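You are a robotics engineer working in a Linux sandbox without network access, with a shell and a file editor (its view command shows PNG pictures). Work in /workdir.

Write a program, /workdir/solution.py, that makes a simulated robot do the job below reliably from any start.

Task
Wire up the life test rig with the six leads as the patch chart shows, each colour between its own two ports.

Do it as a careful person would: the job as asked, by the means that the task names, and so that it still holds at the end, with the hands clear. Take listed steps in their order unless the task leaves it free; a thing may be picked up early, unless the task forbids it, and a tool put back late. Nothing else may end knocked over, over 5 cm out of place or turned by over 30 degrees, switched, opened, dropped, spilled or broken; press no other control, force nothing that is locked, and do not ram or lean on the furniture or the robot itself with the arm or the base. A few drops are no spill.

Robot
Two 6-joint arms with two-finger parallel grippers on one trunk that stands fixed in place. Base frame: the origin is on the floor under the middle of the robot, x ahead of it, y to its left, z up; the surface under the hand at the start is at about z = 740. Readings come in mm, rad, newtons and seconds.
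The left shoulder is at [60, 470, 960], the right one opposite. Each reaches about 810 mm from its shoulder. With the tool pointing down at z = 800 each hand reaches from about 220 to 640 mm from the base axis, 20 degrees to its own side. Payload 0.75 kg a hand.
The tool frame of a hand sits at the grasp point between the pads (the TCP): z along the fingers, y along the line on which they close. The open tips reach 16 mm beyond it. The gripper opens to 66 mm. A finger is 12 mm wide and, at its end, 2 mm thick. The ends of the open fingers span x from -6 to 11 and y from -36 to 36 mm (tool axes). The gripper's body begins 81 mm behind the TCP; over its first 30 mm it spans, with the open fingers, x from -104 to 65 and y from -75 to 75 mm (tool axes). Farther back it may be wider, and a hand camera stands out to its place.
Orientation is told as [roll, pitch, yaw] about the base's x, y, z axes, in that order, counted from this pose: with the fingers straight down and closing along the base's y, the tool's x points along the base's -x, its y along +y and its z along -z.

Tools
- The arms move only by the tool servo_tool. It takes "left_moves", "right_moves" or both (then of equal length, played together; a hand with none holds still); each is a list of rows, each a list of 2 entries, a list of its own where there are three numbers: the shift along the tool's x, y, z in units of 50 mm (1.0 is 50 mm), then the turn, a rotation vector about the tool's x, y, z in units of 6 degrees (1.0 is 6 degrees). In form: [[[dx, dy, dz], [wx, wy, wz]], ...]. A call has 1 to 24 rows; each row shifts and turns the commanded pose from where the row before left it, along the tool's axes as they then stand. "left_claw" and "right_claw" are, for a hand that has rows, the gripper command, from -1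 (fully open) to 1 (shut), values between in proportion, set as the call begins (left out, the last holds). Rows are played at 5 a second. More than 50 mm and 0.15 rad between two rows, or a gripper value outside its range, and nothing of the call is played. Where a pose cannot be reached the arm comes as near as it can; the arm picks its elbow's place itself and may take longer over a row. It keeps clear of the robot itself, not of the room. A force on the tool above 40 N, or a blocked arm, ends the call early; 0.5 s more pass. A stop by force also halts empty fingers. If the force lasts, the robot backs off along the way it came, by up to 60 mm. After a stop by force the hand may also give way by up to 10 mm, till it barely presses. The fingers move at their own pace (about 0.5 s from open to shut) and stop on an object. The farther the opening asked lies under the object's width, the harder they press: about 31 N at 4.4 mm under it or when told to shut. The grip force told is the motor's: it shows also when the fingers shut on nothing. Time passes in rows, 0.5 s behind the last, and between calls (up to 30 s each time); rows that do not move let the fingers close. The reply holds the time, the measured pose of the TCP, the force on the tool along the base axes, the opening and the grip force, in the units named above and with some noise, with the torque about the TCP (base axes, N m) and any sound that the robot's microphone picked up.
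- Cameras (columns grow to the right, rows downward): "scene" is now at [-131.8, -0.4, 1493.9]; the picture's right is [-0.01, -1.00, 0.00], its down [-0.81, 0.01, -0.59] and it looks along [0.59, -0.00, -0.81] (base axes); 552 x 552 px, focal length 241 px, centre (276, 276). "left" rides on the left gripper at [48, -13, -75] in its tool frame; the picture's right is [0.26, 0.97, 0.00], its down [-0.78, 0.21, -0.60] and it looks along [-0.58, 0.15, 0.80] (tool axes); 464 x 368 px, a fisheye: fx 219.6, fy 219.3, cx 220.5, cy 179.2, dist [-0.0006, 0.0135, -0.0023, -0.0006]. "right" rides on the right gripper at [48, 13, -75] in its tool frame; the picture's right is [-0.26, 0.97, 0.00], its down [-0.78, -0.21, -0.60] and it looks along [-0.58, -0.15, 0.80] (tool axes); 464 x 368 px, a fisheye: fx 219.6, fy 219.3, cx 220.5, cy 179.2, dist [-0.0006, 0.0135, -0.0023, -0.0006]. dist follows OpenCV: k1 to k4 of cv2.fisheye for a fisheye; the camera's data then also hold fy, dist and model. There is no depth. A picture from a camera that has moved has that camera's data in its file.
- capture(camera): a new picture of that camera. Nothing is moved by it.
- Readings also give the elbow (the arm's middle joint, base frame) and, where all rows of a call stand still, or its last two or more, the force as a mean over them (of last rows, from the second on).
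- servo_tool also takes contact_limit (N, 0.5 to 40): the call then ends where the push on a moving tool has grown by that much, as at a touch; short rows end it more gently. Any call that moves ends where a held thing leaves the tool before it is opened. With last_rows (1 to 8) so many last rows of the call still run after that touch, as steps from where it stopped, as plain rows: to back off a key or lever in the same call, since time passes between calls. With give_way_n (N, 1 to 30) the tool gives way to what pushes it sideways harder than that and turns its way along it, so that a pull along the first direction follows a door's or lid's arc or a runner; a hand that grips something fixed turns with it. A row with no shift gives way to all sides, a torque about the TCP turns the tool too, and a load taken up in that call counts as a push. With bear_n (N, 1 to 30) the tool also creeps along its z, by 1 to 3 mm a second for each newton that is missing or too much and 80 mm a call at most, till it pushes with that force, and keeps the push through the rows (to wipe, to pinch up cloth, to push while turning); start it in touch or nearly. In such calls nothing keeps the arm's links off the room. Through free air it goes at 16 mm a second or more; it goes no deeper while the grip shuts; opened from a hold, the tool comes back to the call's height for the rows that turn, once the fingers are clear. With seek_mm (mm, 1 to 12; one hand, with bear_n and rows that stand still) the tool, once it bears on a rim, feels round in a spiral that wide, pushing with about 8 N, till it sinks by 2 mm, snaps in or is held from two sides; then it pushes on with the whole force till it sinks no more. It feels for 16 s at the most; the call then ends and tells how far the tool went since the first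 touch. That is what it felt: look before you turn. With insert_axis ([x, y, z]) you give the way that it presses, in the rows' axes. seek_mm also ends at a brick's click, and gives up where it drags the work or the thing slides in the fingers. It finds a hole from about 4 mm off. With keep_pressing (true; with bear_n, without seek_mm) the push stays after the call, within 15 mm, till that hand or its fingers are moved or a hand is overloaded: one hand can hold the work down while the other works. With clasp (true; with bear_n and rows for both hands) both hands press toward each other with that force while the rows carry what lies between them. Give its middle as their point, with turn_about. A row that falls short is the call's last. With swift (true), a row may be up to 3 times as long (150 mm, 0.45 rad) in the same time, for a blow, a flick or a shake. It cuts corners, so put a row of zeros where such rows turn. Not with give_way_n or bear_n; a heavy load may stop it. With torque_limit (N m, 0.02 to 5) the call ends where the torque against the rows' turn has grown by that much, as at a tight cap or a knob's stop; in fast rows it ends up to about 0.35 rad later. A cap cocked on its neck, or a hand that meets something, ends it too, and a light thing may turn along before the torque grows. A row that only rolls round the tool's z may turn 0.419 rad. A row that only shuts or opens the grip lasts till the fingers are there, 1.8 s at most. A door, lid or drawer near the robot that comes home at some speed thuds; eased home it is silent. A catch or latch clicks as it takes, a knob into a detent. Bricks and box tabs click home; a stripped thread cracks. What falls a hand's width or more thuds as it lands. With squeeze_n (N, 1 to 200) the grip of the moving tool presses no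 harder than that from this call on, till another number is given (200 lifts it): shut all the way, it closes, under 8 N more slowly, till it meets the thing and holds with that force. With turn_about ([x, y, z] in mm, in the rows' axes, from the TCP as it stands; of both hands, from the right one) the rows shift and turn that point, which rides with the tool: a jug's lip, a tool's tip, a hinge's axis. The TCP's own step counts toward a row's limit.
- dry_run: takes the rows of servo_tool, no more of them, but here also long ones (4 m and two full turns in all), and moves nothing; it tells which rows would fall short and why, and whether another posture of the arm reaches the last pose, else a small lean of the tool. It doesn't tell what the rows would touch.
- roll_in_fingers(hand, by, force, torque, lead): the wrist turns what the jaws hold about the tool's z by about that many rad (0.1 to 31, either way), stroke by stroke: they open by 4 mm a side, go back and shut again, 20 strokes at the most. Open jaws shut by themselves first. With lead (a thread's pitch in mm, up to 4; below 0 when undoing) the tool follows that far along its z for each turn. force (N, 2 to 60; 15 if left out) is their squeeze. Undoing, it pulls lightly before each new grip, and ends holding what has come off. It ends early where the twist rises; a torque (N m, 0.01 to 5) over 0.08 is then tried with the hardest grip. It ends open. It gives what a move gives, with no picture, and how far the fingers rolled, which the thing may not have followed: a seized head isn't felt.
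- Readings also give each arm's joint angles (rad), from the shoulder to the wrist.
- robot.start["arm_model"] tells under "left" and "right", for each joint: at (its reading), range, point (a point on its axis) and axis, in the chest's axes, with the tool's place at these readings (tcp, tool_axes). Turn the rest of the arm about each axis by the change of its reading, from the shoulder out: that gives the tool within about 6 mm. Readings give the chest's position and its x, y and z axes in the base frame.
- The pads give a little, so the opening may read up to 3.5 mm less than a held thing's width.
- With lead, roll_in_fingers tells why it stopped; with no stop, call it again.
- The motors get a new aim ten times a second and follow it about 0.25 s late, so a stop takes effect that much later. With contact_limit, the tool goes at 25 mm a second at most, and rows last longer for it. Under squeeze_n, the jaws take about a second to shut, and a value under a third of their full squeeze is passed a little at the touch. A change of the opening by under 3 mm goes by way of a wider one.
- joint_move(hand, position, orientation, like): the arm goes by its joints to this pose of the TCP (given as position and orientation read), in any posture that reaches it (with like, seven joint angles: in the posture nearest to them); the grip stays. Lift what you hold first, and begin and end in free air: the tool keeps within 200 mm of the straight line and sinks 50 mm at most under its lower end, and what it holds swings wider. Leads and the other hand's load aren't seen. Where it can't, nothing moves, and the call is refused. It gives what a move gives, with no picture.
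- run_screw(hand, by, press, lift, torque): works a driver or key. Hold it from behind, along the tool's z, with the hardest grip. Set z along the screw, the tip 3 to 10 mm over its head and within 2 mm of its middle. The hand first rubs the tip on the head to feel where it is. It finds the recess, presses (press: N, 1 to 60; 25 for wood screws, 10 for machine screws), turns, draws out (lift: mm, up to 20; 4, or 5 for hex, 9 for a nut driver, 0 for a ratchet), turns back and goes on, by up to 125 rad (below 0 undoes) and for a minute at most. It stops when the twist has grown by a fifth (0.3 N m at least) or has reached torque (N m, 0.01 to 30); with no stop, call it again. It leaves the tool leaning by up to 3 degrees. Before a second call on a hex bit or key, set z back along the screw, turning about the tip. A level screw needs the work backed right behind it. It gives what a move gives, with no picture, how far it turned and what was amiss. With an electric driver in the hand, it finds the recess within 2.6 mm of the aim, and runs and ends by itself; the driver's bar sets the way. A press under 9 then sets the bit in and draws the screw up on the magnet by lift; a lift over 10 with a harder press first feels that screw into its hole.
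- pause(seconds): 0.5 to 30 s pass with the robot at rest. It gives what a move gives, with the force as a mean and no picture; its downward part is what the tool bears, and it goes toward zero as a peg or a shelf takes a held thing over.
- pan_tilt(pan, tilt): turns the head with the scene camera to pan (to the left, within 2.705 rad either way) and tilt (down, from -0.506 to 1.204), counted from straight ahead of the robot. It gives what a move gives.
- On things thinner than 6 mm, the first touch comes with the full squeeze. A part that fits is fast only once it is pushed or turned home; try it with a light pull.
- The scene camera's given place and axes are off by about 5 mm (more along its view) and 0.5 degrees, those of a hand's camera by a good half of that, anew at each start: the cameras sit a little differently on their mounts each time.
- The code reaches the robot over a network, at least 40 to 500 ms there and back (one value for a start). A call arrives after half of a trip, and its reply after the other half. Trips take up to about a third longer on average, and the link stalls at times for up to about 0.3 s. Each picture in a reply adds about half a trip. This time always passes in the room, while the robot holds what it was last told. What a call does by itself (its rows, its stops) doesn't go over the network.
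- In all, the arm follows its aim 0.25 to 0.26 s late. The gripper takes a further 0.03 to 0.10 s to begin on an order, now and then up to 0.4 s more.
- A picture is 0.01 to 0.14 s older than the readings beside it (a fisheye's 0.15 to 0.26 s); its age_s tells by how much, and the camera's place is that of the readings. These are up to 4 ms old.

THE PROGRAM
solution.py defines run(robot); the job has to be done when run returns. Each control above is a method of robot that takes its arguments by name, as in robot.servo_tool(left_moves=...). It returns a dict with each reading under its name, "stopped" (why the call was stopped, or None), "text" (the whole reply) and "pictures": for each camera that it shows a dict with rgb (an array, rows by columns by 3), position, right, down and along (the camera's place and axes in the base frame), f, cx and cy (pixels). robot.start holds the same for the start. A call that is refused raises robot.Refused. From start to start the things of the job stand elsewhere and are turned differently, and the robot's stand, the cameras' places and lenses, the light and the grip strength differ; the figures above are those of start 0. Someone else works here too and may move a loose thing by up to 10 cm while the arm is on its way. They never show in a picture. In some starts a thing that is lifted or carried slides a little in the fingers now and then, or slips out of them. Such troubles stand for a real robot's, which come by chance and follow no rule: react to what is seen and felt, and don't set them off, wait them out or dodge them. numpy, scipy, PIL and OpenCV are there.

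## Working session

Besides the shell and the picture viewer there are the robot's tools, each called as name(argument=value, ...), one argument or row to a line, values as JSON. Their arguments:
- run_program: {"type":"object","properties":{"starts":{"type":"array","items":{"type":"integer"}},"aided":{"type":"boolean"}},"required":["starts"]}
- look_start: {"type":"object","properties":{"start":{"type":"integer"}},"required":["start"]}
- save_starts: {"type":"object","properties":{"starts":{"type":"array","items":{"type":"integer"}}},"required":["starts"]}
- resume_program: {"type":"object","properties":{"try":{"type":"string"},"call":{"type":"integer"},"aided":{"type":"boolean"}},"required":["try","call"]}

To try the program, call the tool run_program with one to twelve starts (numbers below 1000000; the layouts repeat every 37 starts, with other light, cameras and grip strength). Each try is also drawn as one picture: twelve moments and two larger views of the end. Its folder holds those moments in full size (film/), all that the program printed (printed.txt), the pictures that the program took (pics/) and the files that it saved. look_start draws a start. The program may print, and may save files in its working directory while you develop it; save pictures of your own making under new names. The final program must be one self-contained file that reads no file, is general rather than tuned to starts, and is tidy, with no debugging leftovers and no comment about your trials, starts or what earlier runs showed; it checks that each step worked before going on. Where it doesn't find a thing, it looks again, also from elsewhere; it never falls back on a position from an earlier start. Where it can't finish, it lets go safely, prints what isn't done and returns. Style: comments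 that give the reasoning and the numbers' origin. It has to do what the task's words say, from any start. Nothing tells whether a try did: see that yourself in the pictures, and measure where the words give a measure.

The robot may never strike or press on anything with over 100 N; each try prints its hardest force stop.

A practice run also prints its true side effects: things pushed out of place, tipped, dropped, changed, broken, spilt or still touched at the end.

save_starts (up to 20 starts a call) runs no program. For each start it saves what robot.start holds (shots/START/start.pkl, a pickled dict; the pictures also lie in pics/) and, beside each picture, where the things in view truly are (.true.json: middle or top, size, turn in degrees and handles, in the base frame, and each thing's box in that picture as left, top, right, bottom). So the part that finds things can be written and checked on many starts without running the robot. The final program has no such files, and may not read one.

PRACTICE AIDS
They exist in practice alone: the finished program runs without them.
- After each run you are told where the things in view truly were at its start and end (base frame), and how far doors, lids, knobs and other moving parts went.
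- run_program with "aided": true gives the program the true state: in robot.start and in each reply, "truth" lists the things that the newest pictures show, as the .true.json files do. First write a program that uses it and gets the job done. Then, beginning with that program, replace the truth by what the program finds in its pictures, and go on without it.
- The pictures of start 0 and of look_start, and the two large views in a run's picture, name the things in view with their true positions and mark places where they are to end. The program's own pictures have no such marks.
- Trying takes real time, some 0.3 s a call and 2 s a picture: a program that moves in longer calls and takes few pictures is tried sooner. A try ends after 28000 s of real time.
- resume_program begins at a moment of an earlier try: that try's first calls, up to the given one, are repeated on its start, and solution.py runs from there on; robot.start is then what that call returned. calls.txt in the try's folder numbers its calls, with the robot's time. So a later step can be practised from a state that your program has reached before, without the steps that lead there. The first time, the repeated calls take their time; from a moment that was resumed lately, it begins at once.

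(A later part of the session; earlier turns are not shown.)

```bash
cd /workdir && cat src/c_box.py src/d_survey.py src/e_plug.py
```

```text
class Box:
    """One of the three units. Its own axes: x to the back, y to the left, origin mid-panel."""

    def __init__(self, name, size, pitch, row, ports, ink):
        self.name, self.size, self.ink = name, np.array(size, float), ink
        middle = (len(ports) - 1) / 2
        self.ports = {p: np.array([row, (middle - i) * pitch, 0.0]) for i, p in enumerate(ports)}
        self.pose = np.zeros(3)  # x, y and yaw
        # A mark is a word, a port or a display: letters under 2.5 mm apart run together.
        words = cv2.dilate((ink > 0.5).astype(np.uint8), np.ones((1, int(2.5 * INK_SCALE)), np.uint8))
        self.marks = []
        for x, y, w, h, _ in cv2.connectedComponentsWithStats(words)[2][1:]:
            centre = (np.array(ink.shape) / 2 - [y + h / 2, x + w / 2]) / INK_SCALE
            self.marks.append((np.r_[centre, 0.0], np.array([h + 5 * INK_SCALE, w + 2.5 * INK_SCALE, 0]) / 2 / INK_SCALE))

    @property
    def top(self):
        return TABLE + self.size[2]

    def to_base(self, points, pose=None):
        x, y, yaw = self.pose if pose is None else pose
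        return np.asarray(points) @ rot_z(yaw).T + [x, y, self.top]

    def to_own(self, points):
        return (np.asarray(points) - [*self.pose[:2], self.top]) @ rot_z(self.pose[2])

    def port(self, name):
        return self.to_base(self.ports[name])

    def distance(self, points):
        """How far points lie outside the box's outline, seen from above (negative inside)."""
        over = np.abs(self.to_own(points)[..., :2]) - self.size[:2] / 2
        return norm(np.maximum(over, 0), axis=-1) + np.minimum(over.max(-1), 0)

    def ink_at(self, own):
        place = (np.array(self.ink.shape) - 1) / 2 - own[..., :2] * INK_SCALE
        return cv2.remap(self.ink, place[..., ::-1].astype(np.float32), None, cv2.INTER_LINEAR)


def vertex(a, b, c):
    return float(np.clip((a - c) / (2 * (a - 2 * b + c) - 1e-9), -0.5, 0.5))


def peak_of(score, y, x):
    """The place of a local maximum, to a fraction of a pixel."""
    return np.array([x + vertex(*score[y, x - 1:x + 2]), y + vertex(*score[y - 1:y + 2, x])])


RING = np.array([[a, b, 0] for a in (-1, 0, 1) for b in (-1, 0, 1) if a or b], float)


def match_marks(view, boxes, reach, keep=1):
    """Look for each mark within `reach` pixels of where this view should show it.

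    Gives (box, the mark's place on it, pixel, correlation), for up to `keep` places a mark.
    A mark that a finger, a lead or a plug covers correlates badly and drops out.
    """
    border = reach + 2
    grey = cv2.copyMakeBorder(cv2.GaussianBlur(view.grey(), (0, 0), 0.6), *[border] * 4, cv2.BORDER_REPLICATE)
    found = []
    for box in boxes:
        if view.position[2] < box.top + 15:
            continue
        for centre, half in box.marks:
            outline = view.pixels(box.to_base(centre + RING * half))
            if not view.shows(outline, 1).all() or min(cv2.minAreaRect(outline.astype(np.float32))[1]) < 4.5:
                continue
            (x0, y0), (x1, y1) = np.floor(outline.min(0)).astype(int), np.ceil(outline.max(0)).astype(int) + 1
            fine = 2 if (x1 - x0) * (y1 - y0) > 900 else 4
            grid = np.meshgrid(*[(np.arange(a * fine, b * fine) + 0.5) / fine - 0.5 for a, b in ((x0, x1), (y0, y1))])
            own = box.to_own(view.on_level(np.stack(grid, -1), box.top))
            inside = np.all(np.abs(own - centre)[..., :2] < half[:2], -1).astype(np.float32)
            patch, mask = (cv2.resize(a, (x1 - x0, y1 - y0), interpolation=cv2.INTER_AREA)
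                           for a in (box.ink_at(own) * inside, inside))
            patch = 1 - cv2.GaussianBlur(patch, (0, 0), 0.85, borderType=cv2.BORDER_CONSTANT)
            area = grey[y0 + 1:y1 + 2 * border - 1, x0 + 1:x1 + 2 * border - 1]
            score = cv2.matchTemplate(area, patch, cv2.TM_CCOEFF_NORMED, mask=(mask > 0.7).astype(np.float32))
            score = np.nan_to_num(score, nan=0, posinf=0, neginf=0)
            tops = (score == cv2.dilate(score, np.ones((5, 5)))) & (score > 0.62) & (score < 1.001)
            places = sorted(np.argwhere(tops[1:-1, 1:-1]) + 1, key=lambda p: -score[p[0], p[1]])
            for y, x in places[:keep]:
                pixel = view.pixels(box.to_base(centre)) + peak_of(score, y, x) - (reach + 1)
                found.append((box, centre, pixel, float(score[y, x])))
    return found


def pixel_error(correlation):
    """A clean match is good to a quarter pixel; a partly covered one to about one."""
    return 0.2 + 3.0 * (1 - np.asarray(correlation))


def solve(residuals, spread, start=None, rounds=8, scale=2.0):
    """Least squares with a Gaussian prior round zero, in which outliers count less and less.

    `residuals` gives one row per observation, in units of its error; `spread` holds the
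    prior's standard deviations. Gives the solution and its covariance.
    """
    spread = np.asarray(spread, float)
    x = np.zeros(len(spread)) if start is None else np.array(start, float) / spread
    for k in range(rounds):
        r = residuals(x * spread)
        jac = np.stack([(residuals((x + 1e-3 * e) * spread) - r) / 1e-3 for e in np.eye(len(x))], -1)
        width = scale * max(1, 2 ** (rounds - 4 - k))
        weight = 1 / (1 + (r * r).mean(1) / width ** 2)
        info = np.einsum("n,nki,nkj->ij", weight, jac, jac) + np.eye(len(x))
        x = x - np.linalg.solve(info, np.einsum("n,nki,nk->i", weight, jac, r) + x)
    return x * spread, np.linalg.inv(info) * np.outer(spread, spread)


def common_turn(view, found, tolerance):
    """The turn of the camera that most matches agree on, tried from pairs of them."""
    want = unit(np.array([b.to_base(c) for b, c, _, _ in found]) - view.position)
    seen = view.rays([f[2] for f in found])
    mark = np.unique(want.round(6), axis=0, return_inverse=True)[1].ravel()
    worth = np.array([f[3] for f in found]) - 0.5
    best, answer = 0, None
    pairs = np.argwhere(np.triu((np.abs(np.arccos(np.clip(want @ want.T, -1, 1)) - np.arccos(np.clip(seen @ seen.T, -1, 1)))
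                                 < tolerance) & (want @ want.T < np.cos(0.12))))
    for pair in sorted(pairs, key=lambda p: -worth[p].sum())[:600]:
        u, _, vt = np.linalg.svd(want[pair].T @ seen[pair])
        turn = u @ np.diag([1, 1, np.linalg.det(u @ vt)]) @ vt
        fit = worth * np.maximum(0, 1 - (norm(seen @ turn.T - want, axis=1) / tolerance) ** 2)
        total = ndimage.maximum(fit, mark, np.unique(mark)).sum()
        if total > best and np.trace(turn) > 1 + 2 * np.cos(0.3):
            best, answer = total, (vector_of(turn), [f for f, w in zip(found, fit) if w > 0])
    return answer


def locate(view, boxes, shift, turn, trust=None):
    """Correct a view's pose by the print on the boxes.

    `shift` and `turn` tell how far off the pose may be. Gives the corrected view, the matches
    that bear it out and the pose's covariance, or None. With `trust`, marks on other boxes than
    that one count less, because the boxes' places are known less well than their print.
    """
    spread = np.r_[[shift] * 3, [turn] * 3]
    reach = int(view.focal[0] * (2.5 * turn + 2 * shift / 120)) + 3
    found = match_marks(view, boxes, min(reach, 60), keep=3)
    agreed = common_turn(view, found, 0.02 + shift / 400) if len(found) > 2 else None
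    if agreed is None:
        return None
    change, found = np.r_[0, 0, 0, agreed[0]], agreed[1]
    for reach in (7, 3, 2, 0):
        if len(found) < 3:
            return None
        points = np.array([b.to_base(c) for b, c, _, _ in found])
        pixels = np.array([f[2] for f in found])
        error = pixel_error([f[3] for f in found])[:, None]
        error = error + np.array([[0.4 * (trust is not None and f[0] is not trust)] for f in found])
        change, cov = solve(lambda c: (view.moved(c).pixels(points) - pixels) / error, spread, change)
        if reach:
            found = match_marks(view.moved(change), boxes, reach)
    view = view.moved(change)
    found = [f for f, miss in zip(found, norm(view.pixels(points) - pixels, axis=1)) if miss < 1.5]
    return (view, found, cov) if len(found) >= 4 else None


def level_grid(centre, half, z, step):
    """Points of a level rectangle, laid out as a map: x up, y to the left."""
    xs, ys = (c + np.arange(h, -h - 1e-6, -step) for c, h in zip(centre, half))
    return np.stack(np.broadcast_arrays(xs[:, None], ys[None, :], float(z)), -1)


def spot_box(view, box, around=(520, 0, 0), reach=(200, 380, 0.6), step=2.5):
    """Find a box's panel in a picture of the head camera, within `reach` of a pose. Gives the correlation and the pose."""
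    grid = level_grid(around[:2], np.add(reach[:2], step * (box.size[1] / 2 // step + 12)), box.top, step)
    seen = np.log(view.sample(view.grey(), grid) + 10)
    # Only the print is compared, not the light that falls on it.
    seen = seen - cv2.GaussianBlur(seen, (0, 0), 12 / step)
    best = (-1.0, None)
    patch = level_grid((0, 0), [step * (box.size[1] / 2 // step + 12)] * 2, 0, step / 4)
    for yaw in around[2] + np.arange(-reach[2], reach[2] + 0.01, 0.03):
        own = patch @ rot_z(yaw)
        over = (np.abs(own[..., :2]) - box.size[:2] / 2).max(-1)
        # Ink gives back about a fifth of the panel's light, what lies round it about half; the
        # camera's pixels are about 4 mm wide there.
        light = np.where(over < 0, 1 - 0.8 * box.ink_at(own), 0.5).astype(np.float32)
        light = np.log(cv2.GaussianBlur(light, (0, 0), 2.6 * 4 / step)[::4, ::4])
        light, mask = light - cv2.GaussianBlur(light, (0, 0), 12 / step), (over < 3)[::4, ::4].astype(np.float32)
        score = np.nan_to_num(cv2.matchTemplate(seen, light, cv2.TM_CCOEFF_NORMED, mask=mask), nan=0, posinf=0, neginf=0)
        y, x = np.unravel_index(score.argmax(), score.shape)
        if best[0] < score[y, x] < 1:
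            best = (float(score[y, x]), np.r_[grid[y + len(light) // 2, x + len(light) // 2, :2], yaw])
    return best
class Survey:
    """The boxes' poses and both arms' errors, fitted together to the print seen by the hands."""

    def __init__(self, boxes, arms):
        self.boxes, self.arms, self.sights = boxes, arms, []
        self.first = np.array([b.pose for b in boxes])
        self.estimate = np.zeros(3 * len(boxes) + len(arms) * len(ARM_SPREAD))

    def add(self, arm, view, found):
        owners = np.array([self.boxes.index(f[0]) for f in found])
        own, pixels = np.array([f[1] for f in found]), np.array([f[2] for f in found])
        points = np.array([b.to_base(c) for b, c, _, _ in found])
        # Beyond the fitted errors a camera's pose scatters by about 1 mm and 0.3 degrees, which
        # moves all marks of one picture together.
        scatter = np.stack([(view.moved(d).pixels(points) - view.pixels(points)).ravel()
                            for d in np.diag([1.0] * 3 + [0.005] * 3)], -1)
        cov = np.diag(np.repeat(pixel_error([f[3] for f in found]), 2) ** 2) + scatter @ scatter.T
        self.sights.append((arm, arm.q.copy(), view.picture, owners, own, pixels, np.linalg.inv(np.linalg.cholesky(cov))))

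    def split(self, x):
        return self.first + x[:self.first.size].reshape(-1, 3), x[self.first.size:].reshape(len(self.arms), -1)

    def misses(self, x):
        poses, errors = self.split(x)
        rows = []
        for arm, q, picture, owners, own, pixels, whiten in self.sights:
            points = np.stack([b.to_base(own, p) for b, p in zip(self.boxes, poses)])[owners, np.arange(len(own))]
            seen = arm.view(picture, q, errors[self.arms.index(arm)]).pixels(points)
            rows.append((whiten @ (seen - pixels).ravel()).reshape(-1, 2))
        return np.concatenate(rows)

    def fit(self, rounds=8):
        # The head camera placed the boxes to about 10 mm and 3 degrees.
        spread = np.r_[np.tile([10, 10, 0.05], len(self.boxes)), np.tile(ARM_SPREAD, len(self.arms))]
        self.estimate = solve(self.misses, spread, self.estimate, rounds)[0]
        poses, errors = self.split(self.estimate)
        for box, pose in zip(self.boxes, poses):
            box.pose = pose
        for arm, error in zip(self.arms, errors):
            arm.error = error
# ---------------------------------------------------------------------------
# Plugs lying about. Measured in close pictures: a pin of 14 x 4 mm, a body of
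# 30 x 13 x 13 mm and a tail of 10 mm, on a cable 4 mm thick.
# ---------------------------------------------------------------------------
PIN, BODY, THICK = 14.0, 30.0, 13.0
# log(red / green) and log(blue / green) of each plastic against the mat. Shade leaves them alone.
HUES = {"red": (1.1, 0.0), "yellow": (0.3, -0.95), "blue": (-0.45, 0.75), "green": (-0.65, -0.3), "grey": (0.13, 0.08)}


class Plug:
    """A plug lying flat: the middle of its body and the direction of its pin."""

    def __init__(self, colour, place, angle, score):
        self.colour, self.place, self.angle, self.score = colour, np.array(place, float), angle, score

    @property
    def tip(self):
        return self.place + (BODY / 2 + PIN) * heading(self.angle)


def colour_evidence(rgb, seen, step, pixel):
    """For each lead's colour, a map of how much a level view looks like it (0 to 1)."""
    light = np.log(cv2.GaussianBlur(rgb, (0, 0), 0.6) + 6)
    hue = light[..., [0, 2]] - light[..., 1:2]
    hue -= np.median(hue[seen], axis=0)
    maps = {}
    for colour, direction in HUES.items():
        size, (u, v) = norm(direction), unit(np.array(direction))
        maps[colour] = np.clip((hue @ [u, v] - 1.2 * np.abs(hue @ [-v, u]) - min(0.04, 0.12 * size)) / (0.85 * size), 0, 1)
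    # White and black share the hue of grey, and are lighter and no lighter than the mat round them.
    plain = maps.pop("grey") * np.clip(1.3 - 3 * np.max(list(maps.values()), axis=0), 0, 1)
    grey = light.mean(2)
    grey = np.where(seen, grey, np.median(grey[seen]))
    grey = (grey - cv2.medianBlur((grey * 45).astype(np.uint8), 2 * int(22 / step) + 1) / 45).astype(np.float32)
    maps["white"] = np.clip((grey - 0.05) / 0.7, 0, 1) * np.minimum(2 * plain, 1)
    # The cameras' sharpening draws a dark line, two pixels wide, round light things.
    halo = cv2.dilate(cv2.GaussianBlur(grey, (0, 0), 2.5 / step), np.ones([2 * int(2.5 * pixel / step) + 1] * 2))
    maps["black"] = plain * np.clip(0.6 - 3 * grey, 0, 1) * np.clip(2.2 - 3 * halo, 0, 1)
    return {colour: (m * seen).astype(np.float32) for colour, m in maps.items()}


def plug_pattern(angle, step, blur, colour):
    """Maps centred on a plug's body: its shape, the part that counts, and the room before its pin."""
    own = level_grid((0, 0), [step * (44 // step)] * 2, 0, step / 2) @ rot_z(angle)
    s, t = own[..., 0], np.abs(own[..., 1])
    behind = -s - BODY / 2
    shape = (np.abs(s) < BODY / 2) & (t < THICK / 2 + 0.5) | (behind > 0) & (t < np.maximum(4 - 0.15 * behind, 2))
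    # The steel pin has the hue of the white and black plugs.
    shape = shape + {"white": 0.5, "black": 0.3}.get(colour, 0) * ((s > BODY / 2) & (s < BODY / 2 + PIN) & (t < 2))
    shape = cv2.GaussianBlur(shape.astype(np.float32), (0, 0), 2 * blur / step)
    maps = shape, (s > -40) & (s < 34) & (t < 13 + blur), (s > 28) & (s < 42) & (t < 5)
    return [m[::2, ::2].ravel().astype(np.float32) for m in maps]


class Ground:
    """A level patch of a picture, as a map of the leads' colours. `cover` hides parts of it."""

    def __init__(self, view, centre, half, cover, level=TABLE):
        z = level + THICK / 2
        self.pixel = norm(np.r_[centre[:2], z] - view.position) / view.focal[0]
        self.step = float(np.clip(0.7 * self.pixel, 1.0, 2.2))
        self.grid = level_grid(centre[:2], np.add(half, 44), z, self.step)
        self.seen = view.shows(view.pixels(self.grid), 2)
        coarse = self.grid[1::2, 1::2]
        # The camera's place is known to about 3 mm.
        hidden = np.any([solid.hides(view.position, coarse, 3.0) for solid in cover], axis=0).astype(np.uint8)
        self.seen &= cv2.resize(hidden, self.seen.shape[::-1], interpolation=cv2.INTER_NEAREST) == 0
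        self.seen[0, 0] = True
        self.evidence = colour_evidence(view.sample(view.rgb, self.grid).astype(np.float32), self.seen, self.step, self.pixel)

    def at(self, image, points):
        cells = (self.grid[0, 0, :2] - np.asarray(points)[..., :2]) / self.step
        return ndimage.map_coordinates(image, np.moveaxis(cells, -1, 0), order=1, mode="nearest")

    def clutter(self, points, blur, but=None):
        """How much of the ground round these points is covered by leads."""
        leads = np.max([m for colour, m in self.evidence.items() if colour != but], axis=0)
        return self.at(cv2.GaussianBlur(np.clip(2 * leads - 0.3, 0, 1), (0, 0), blur / self.step), points)

    def plugs(self, colour):
        """The plugs of a colour that lie here, the likeliest first."""
        evidence, step = self.evidence[colour], self.step
        angles = np.arange(0, 2 * np.pi, rad(10))
        shape, mask, room = np.stack([plug_pattern(a, step, 0.5 + 0.55 * self.pixel, colour) for a in angles], -1)
        edge = int(44 // step)
        windows = [np.lib.stride_tricks.sliding_window_view(m, [2 * edge + 1] * 2) for m in (evidence, self.seen.astype(np.float32))]
        places = np.argwhere(cv2.GaussianBlur(evidence, (0, 0), 4 / step)[edge:-edge, edge:-edge] > 0.2)
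        scores = np.zeros((len(angles), *evidence.shape), np.float32)
        for part in np.array_split(places, len(places) // 500 + 1):
            e, v = (w[part[:, 0], part[:, 1]].reshape(len(part), len(mask)) for w in windows)
            # Correlation over the seen part only. A match counts less if it is faint, if it is half
            # hidden, or if it goes on beyond the pin, as a cable or a crack does.
            count, sum_e, sum_s = v @ mask + 1, e @ mask, v @ (shape * mask)
            together = e @ (shape * mask) - sum_e * sum_s / count
            spread_e = np.maximum(e ** 2 @ mask - sum_e ** 2 / count, 0) + 0.002 * count
            spread_s = np.maximum(v @ (shape ** 2 * mask) - sum_s ** 2 / count, 1)
            strength = np.maximum(together / spread_s, 1e-3)
            shown = np.minimum(sum_s / (shape * mask).sum(0), count / mask.sum(0) + 0.2)
            goes_on = e @ room / (v @ room + 1) / strength
            scores[:, part[:, 0] + edge, part[:, 1] + edge] = (
                together / np.sqrt(spread_e * spread_s) * np.minimum(strength / 0.45, 1) ** 0.5
                * np.minimum(shown + 0.1, 1) * np.clip(1.05 - 0.6 * goes_on, 0.7, 1)).T
        best, found = scores.max(0), []
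        for y, x in np.argwhere((best == cv2.dilate(best, np.ones([2 * int(9 / step) + 1] * 2))) & (best > 0.45)):
            k = scores[:, y, x].argmax()
            around = scores[np.arange(k - 1, k + 2) % len(angles), y - 1:y + 2, x - 1:x + 2].max(axis=(1, 2))
            angle = angles[k] + rad(10) * vertex(*around)
            place = self.grid[0, 0] - step * np.r_[peak_of(best, y, x)[::-1], 0]
            found.append(Plug(colour, place, wrap(angle), float(best[y, x])))
        found.sort(key=lambda plug: -plug.score)
        # A weaker match that overlaps a plug is that plug's tail or pin.
        return [p for i, p in enumerate(found) if not any(
            np.all(np.abs((p.place - o.place) @ rot_z(o.angle))[:2] < [32, 10]) for o in found[:i])]


def front_edge(view, start):
    """Where the bench's dark rim, or the robot's stand before it, ends the ground in front of x = start."""
    grid = level_grid((start - 160, 0), (160, 250), TABLE, 4.0)
    rows = np.median(view.sample(view.grey(), grid), axis=1)
    dark = np.flatnonzero(rows[4:] < 0.72 * rows[:-4])
    return grid[dark[0] + 3 if len(dark) else 20, 0, 0]
```

```bash
cd /workdir && cat dev.py t_pin.py lg.py rep.py sh.py
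```

```text
import sys,time,pickle,glob,os,traceback
INK_SCALE=4
for f in sorted(glob.glob('/workdir/src/*.py')):
    exec(compile(open(f).read(),f,'exec'))
np.set_printoptions(precision=2,suppress=True,linewidth=250)
PN={'sample':['EARTH','FEED','A','B','C'],'battery':['EARTH','POS','NEG'],'counter':['COM','1','2','3']}
def mk(f='/workdir/tpl4.pkl'):
    T=pickle.load(open(f,'rb')); B=[]
    for n,o in T.items():
        b=Box(n,[o['D'],o['W'],o['H']],o['pitch'],o['row'],PN[n],o['ink']); b.pose=o['pose'].copy(); B.append(b)
    return B
def fmt(a):
    if isinstance(a,np.ndarray): return '('+' '.join(('%.0f' if abs(x)>=50 else '%.1f' if abs(x)>=3 else '%.2f')%x for x in a.ravel())+')'
    if isinstance(a,(list,tuple)): return '['+' '.join(map(fmt,a))+']'
    if isinstance(a,(float,np.floating)): return '%.2f'%a
    return str(a)
class Cap(BaseException): pass
L=None
def note(*a):
    if L is None: return
    if a[0]=='plan': L.now=a[1]
    if a[0]=='==': L.keep()
    L.say(*a)
def tag(t,grip=None):
    if L is not None: L.tag,L.grip=t,grip
class DevLink(Link):
    def __init__(s,robot,cap=1e9):
        super().__init__(robot); s.n=0; s.k=0; s.tag=''; s.grip=None; s.now=''; s.f=open('log.txt','w'); s.pf=open('pics.pkl','wb'); s.cell=None; s.cap=cap
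    def say(s,*a): print(*map(fmt,a),file=s.f,flush=True)
    def keep(s):
        c=s.cell
        st=dict(arms=[(a.error,a.lead,a.aim,a.shoulder) for a in c.arms],boxes=[b.pose for b in c.bench.boxes],chart=c.bench.chart,
                sockets=[(x.colour,x.filled) for x in c.bench.sockets],shift=c.head_shift,front=c.front,parked=[a in c.parked for a in c.arms])
        pickle.dump(st,open(f'state{s.n}.pkl','wb'))
    def call(s,name,**k):
        if s.readings['clock']>s.cap: raise Cap()
        r=super().call(name,**k); s.n+=1
        if 'left_position' in r:
            ex=[l[:150] for l in r['text'].split('\n') if l.startswith('heard') or 'out of reach' in l]
            if 'squeeze_n' in k: ex+=[r['left_grasp_force'],r['right_grasp_force']]
            for h in('left','right'):
                if h+'_moves' in k or k.get('hand')==h:
                    s.say(f"    #{s.n} [{r['clock']}] {h[0]} n={len(k.get(h+'_moves',[]))}",np.array(r[h+'_position']),'F',np.array(r[h+'_ft_force']).round(),'op',r[h+'_opening'],('STOP '+r['stopped'][:110]) if r['stopped'] else '',ex or '')
        if name=='capture':
            p=dict(r['pictures'][k['camera']]); p['tag']=s.tag; p['cam']=k['camera']; p['truth']=r.get('truth'); p['state']={a:b for a,b in s.readings.items() if a not in('pictures','truth','text','arm_model')}
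            c=s.cell; p['extra']=None
            if c:
                p['boxes']=[b.pose.copy() for b in c.bench.boxes]; p['chart']=c.bench.chart; p['filled']=[x.filled for x in c.bench.sockets]; p['job']=s.now
                if k['camera']=='scene': v=View(p).moved(c.head_shift)
                else:
                    a=c.arms[k['camera']=='right']; v=a.view(p); p['pose']=a.pose()
                    if s.grip: p['extra']=((s.now or 'red').split()[0],*a.pose(),s.grip.tip,s.grip.along)
                p['view']=(v.position,v.axes)
            p['rgb']=cv2.imencode('.png',p['rgb'])[1]; pickle.dump(p,s.pf); s.pf.flush()
            s.say(f'    #{s.n} pic',s.k,k['camera'],s.tag); s.k+=1; s.tag=''; s.grip=None
        return r
def restore(cell,state):
    st=pickle.load(open(state,'rb'))
    for a,x,p in zip(cell.arms,st['arms'],st['parked']):
        a.error,a.lead,a.aim,a.shoulder=x
        if p: cell.parked.add(a)
    for b,x in zip(cell.bench.boxes,st['boxes']): b.pose=x
    for b,x in zip(cell.bench.sockets,st['sockets']):
        b.colour,b.filled=x[:2]
    cell.bench.chart,cell.head_shift,cell.front=st['chart'],st['shift'],st['front']; cell.bench.rebuild()
def go(robot,cap=1e9,state=None,todo=None):
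    global L
    L=link=DevLink(robot,cap); t=time.process_time()
    if 'arm_model' not in link.readings: link.readings=dict(link.readings,arm_model=pickle.load(open('/workdir/shots/0/start.pkl','rb'))['arm_model'])
    cell=link.cell=Cell(link,mk())
    try:
        if state: restore(cell,state)
        else: cell.prepare()
        (todo or Job.work)(Job(cell))
    except Cap: link.say('CAP')
    except BaseException: link.say('CRASH',traceback.format_exc())
    n=sum(x.filled for x in cell.bench.sockets)
    link.say('END',n,'t',link.readings['clock'],'cpu',time.process_time()-t)
    print('filled',n)
from pk import *
D=pickle.load(open('ins.pkl','rb'))
def tool_view(p):
    p=dec(p); tcp,ax=p['pose']; pos,axes=p['view']; return View(p,(pos-tcp)@ax,ax.T@axes)
def edges(near):
    E=[((-14.5,a,6),(-14.5,b,6),1.5) for a,b in((-5,-2),(2,5))]
    E+=[((-43.7,a,6),(-43.7,b,6),0.5) for a,b in((-5.3,-4),(4,5.3))]
    for side in(-1,1):
        rim=(6.1*side,-5*side*near)
        E+=[((a,*rim),(b,*rim),0.5) for a,b in((-16,-22),(-24,-32),(-35,-42))]
        E+=[((-2,1.7*side,0),(-5.5,1.7*side,0),1.0),((-5.5,1.7*side,0),(-9,1.7*side,0),1.0),((-46,3.3*side,0),(-53,2.6*side,0),0.3)]
        E+=[((-1.6,1.6*side,0),(-0.2,0.7*side,0),0.8)]
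    E+=[((0.0,-0.7,0),(0.0,0.7,0),1.2)]
    return np.array([np.linspace(a,b,5) for a,b,_ in E]),np.array([e[2] for e in E])
def slopes(v):
    light=cv2.GaussianBlur(np.sqrt(v.rgb.astype(np.float32)+4)*20,(0,0),0.7)
    return [cv2.Sobel(light,cv2.CV_32F,1-k,k)/8 for k in(0,1)]
def fit(views,grip,slack=(5,3.5),pivots=np.arange(-.16,.281,.02),step=.25,prior=0.04):
    v=views[0]; n=unit(np.cross([0,1,0],grip.along)); frame=np.array([grip.along,[0,1,0],n])
    pts,W=edges(np.sign((v.position-grip.tip)[1])); S=[slopes(x) for x in views]
    shifts=level_grid((0,0),step*np.round(np.add(slack,step)/step),0,step); out=[]
    for d in pivots:
        f=rot_y(d).T@frame; tip=grip.tip-n*d*(14 if d>0 else 30)
        P=tip+pts@f; lines=unit(v.pixels(P[:,-1])-v.pixels(P[:,0]))
        uv=v.pixels(P.reshape(-1,3)+shifts.reshape(-1,1,3)@frame).astype(np.float32); sc=0
        for s in S:
            r,dn=(cv2.remap(x,uv,None,cv2.INTER_LINEAR).reshape(-1,*pts.shape).mean(2) for x in s)
            sc=sc+(np.sqrt(norm(r*lines[:,1:]-dn*lines[:,:1],axis=2)+1)@W/W.sum()).reshape(shifts.shape[:2])
        out.append(sc/len(S))
    sc=np.array(out); lk=sc*(1-prior*np.sum((shifts[...,:2]/slack)**2,-1)-prior*(pivots[:,None,None]/.25)**2)
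    k,y,x=np.add(np.unravel_index(lk[1:-1,1:-1,1:-1].argmax(),np.subtract(lk.shape,2)),1)
    d=pivots[k]; sh=shifts[0,0]-step*np.r_[peak_of(sc[k],y,x)[::-1],0]
    return Grip(grip.tip-n*d*(14 if d>0 else 30)+sh@frame,(rot_y(d).T@frame)[0]),d,sh,sc[k,y,x]
def draw(v,g,txt,S=3.6):
    c=v.pixels(g.tip); x0,y0=int(c[0])-19,int(c[1])-8
    im=cv2.resize(v.rgb[y0:y0+46,x0:x0+38],None,fx=S,fy=S,interpolation=cv2.INTER_CUBIC)
    f=lambda q:tuple((((np.asarray(q)-[x0,y0]+.5)*S-.5)*16).round().astype(int))
    frame=np.array([g.along,[0,1,0],unit(np.cross([0,1,0],g.along))])
    for e in edges(np.sign((v.position-g.tip)[1]))[0]:
        for q in v.pixels(g.tip+e@frame)[[0,-1]]: cv2.circle(im,f(q),14,(255,0,0),-1,cv2.LINE_AA,4)
    im=im[::-1,::-1].copy(); cv2.putText(im,txt,(2,11),0,0.4,(0,255,255),1); return im
if __name__=='__main__':
    t=time.time()
    for x in D:
        V=[tool_view(x['grip']),tool_view(x['sight'])]; g0=Grip(*x['grip']['extra'][3:5])
        x['fit']=fit(V,g0); x['fits']=[fit([v],g0) for v in V]
    print((time.time()-t)/len(D)/3); pickle.dump([(x['fit'][0].tip,x['fit'][0].along,*x['fit'][1:]) for x in D],open('fits.pkl','wb'))
    T=np.array([[tool_view(x['grip']).pixels(f[0].tip) for f in(x['fit'],*x['fits'])] for x in D])
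    dd=T[:,2]-T[:,1]; print('sight-grip px',np.median(dd,0),np.percentile(norm(dd,axis=1),[50,75,90,95]))
    print('pivot',np.percentile([x['fit'][1] for x in D],[0,5,25,50,75,95,100]))
    bad=np.argsort(-norm(dd,axis=1))[:25]; ims=[]
    for i in bad:
        x=D[i]; ims+=[draw(tool_view(x[k]),x['fit'][0],f"{x['run'][3:]} {x['k']} {x['fit'][1]:.2f}" if k=='grip' else f'{norm(dd[i]):.1f}') for k in('grip','sight')]
    sheet(ims,10)
import sys,glob,re
# lg.py RUN_START from to [all]: log lines between call numbers
r,s=sys.argv[1].split('_'); a,b=int(sys.argv[2]),int(sys.argv[3]); n=0
for l in open(f'/workdir/runs/{int(r):03d}_start{s}/log.txt'):
    m=re.match(r'    #(\d+)',l)
    if m: n=int(m[1])
    if a<=n<=b and (len(sys.argv)>4 or ' n=' not in l or 'STOP' in l or 'heard' in l): print(l.rstrip()[:200])
import sys,glob,re
for d in sorted(glob.glob(f'/workdir/runs/{int(sys.argv[1]):03d}_*'),key=lambda s:int(s.split('start')[-1])):
    if len(sys.argv)>2 and d.split('start')[-1] not in sys.argv[2:]: continue
    out=d.split('start')[-1]+':'; n=''
    for l in open(d+'/log.txt'):
        w=l.split()
        if l.startswith('    #'): n=w[0]
        if l.startswith('plan'): out+=f' |{n} {w[1][:3]} {w[4][0]}{w[5][:3]} '+w[6][0].upper()+('' if l.strip().endswith('None') else 'stage')
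        elif l.startswith('TROUBLE'): out+=f' !!{n} '+l[8:48].strip()+'!!'
        elif l.startswith(('CRASH','END','NOTE','CAP','SHAKE','AUDIT')) or re.match(r'\w*Error',l): out+=' '+l.strip()[:70]
        elif l.startswith('PECK'): out+=f' ok({float(w[-1]):.0f})' if w[2]=='True' else f' x{float(w[3]):.0f}'
        elif 'swept' in l: out+=' sw'
        elif 'STOP' in l: out+=' STOP'+w[0]
    print(out)
import sys,glob,pickle,cv2,numpy as np
from sheet import sheet
def rundir(r):
    if '_' in r: a,b=r.split('_'); return f'/workdir/runs/{int(a):03d}_start{b}'
    return glob.glob(f'/workdir/runs/{int(r):03d}_*')[0]
def pics(r):
    out=[]; f=open((r if r.startswith(('/','runs')) else rundir(r))+'/pics.pkl','rb')
    while True:
        try: out.append(pickle.load(f))
        except Exception: return out
def dec(p): p=dict(p); p['rgb']=cv2.imdecode(p['rgb'],1); return p
if __name__=='__main__':
    from lib0 import project
    sc=float(sys.argv[1]); cols=int(sys.argv[2]); ims=[]
    for a in sys.argv[3:]:
        if '_' in a: P=pics(a); r=a; continue
        for i in (range(*map(int,a.split(':'))) if ':' in a else [int(a)]):
            if i>=len(P): break
            p=dec(P[i]); im=p['rgb']
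            if p['cam']=='scene':
                c=project(p,[400,50,780]).astype(int); im=cv2.resize(im[c[1]-95:c[1]+55,c[0]-95-30:c[0]+95+30],(464,int(464*150/250)),interpolation=cv2.INTER_CUBIC)
            else: im=im[::-1,::-1]
            im=cv2.resize(im,None,fx=sc,fy=sc,interpolation=cv2.INTER_CUBIC)
            cv2.putText(im,f"{r} {i%len(P)} {p['cam'][0]} {p['tag']}",(5,14),0,0.5,(255,255,0),2); ims.append(im)
    sheet(ims,cols)
```

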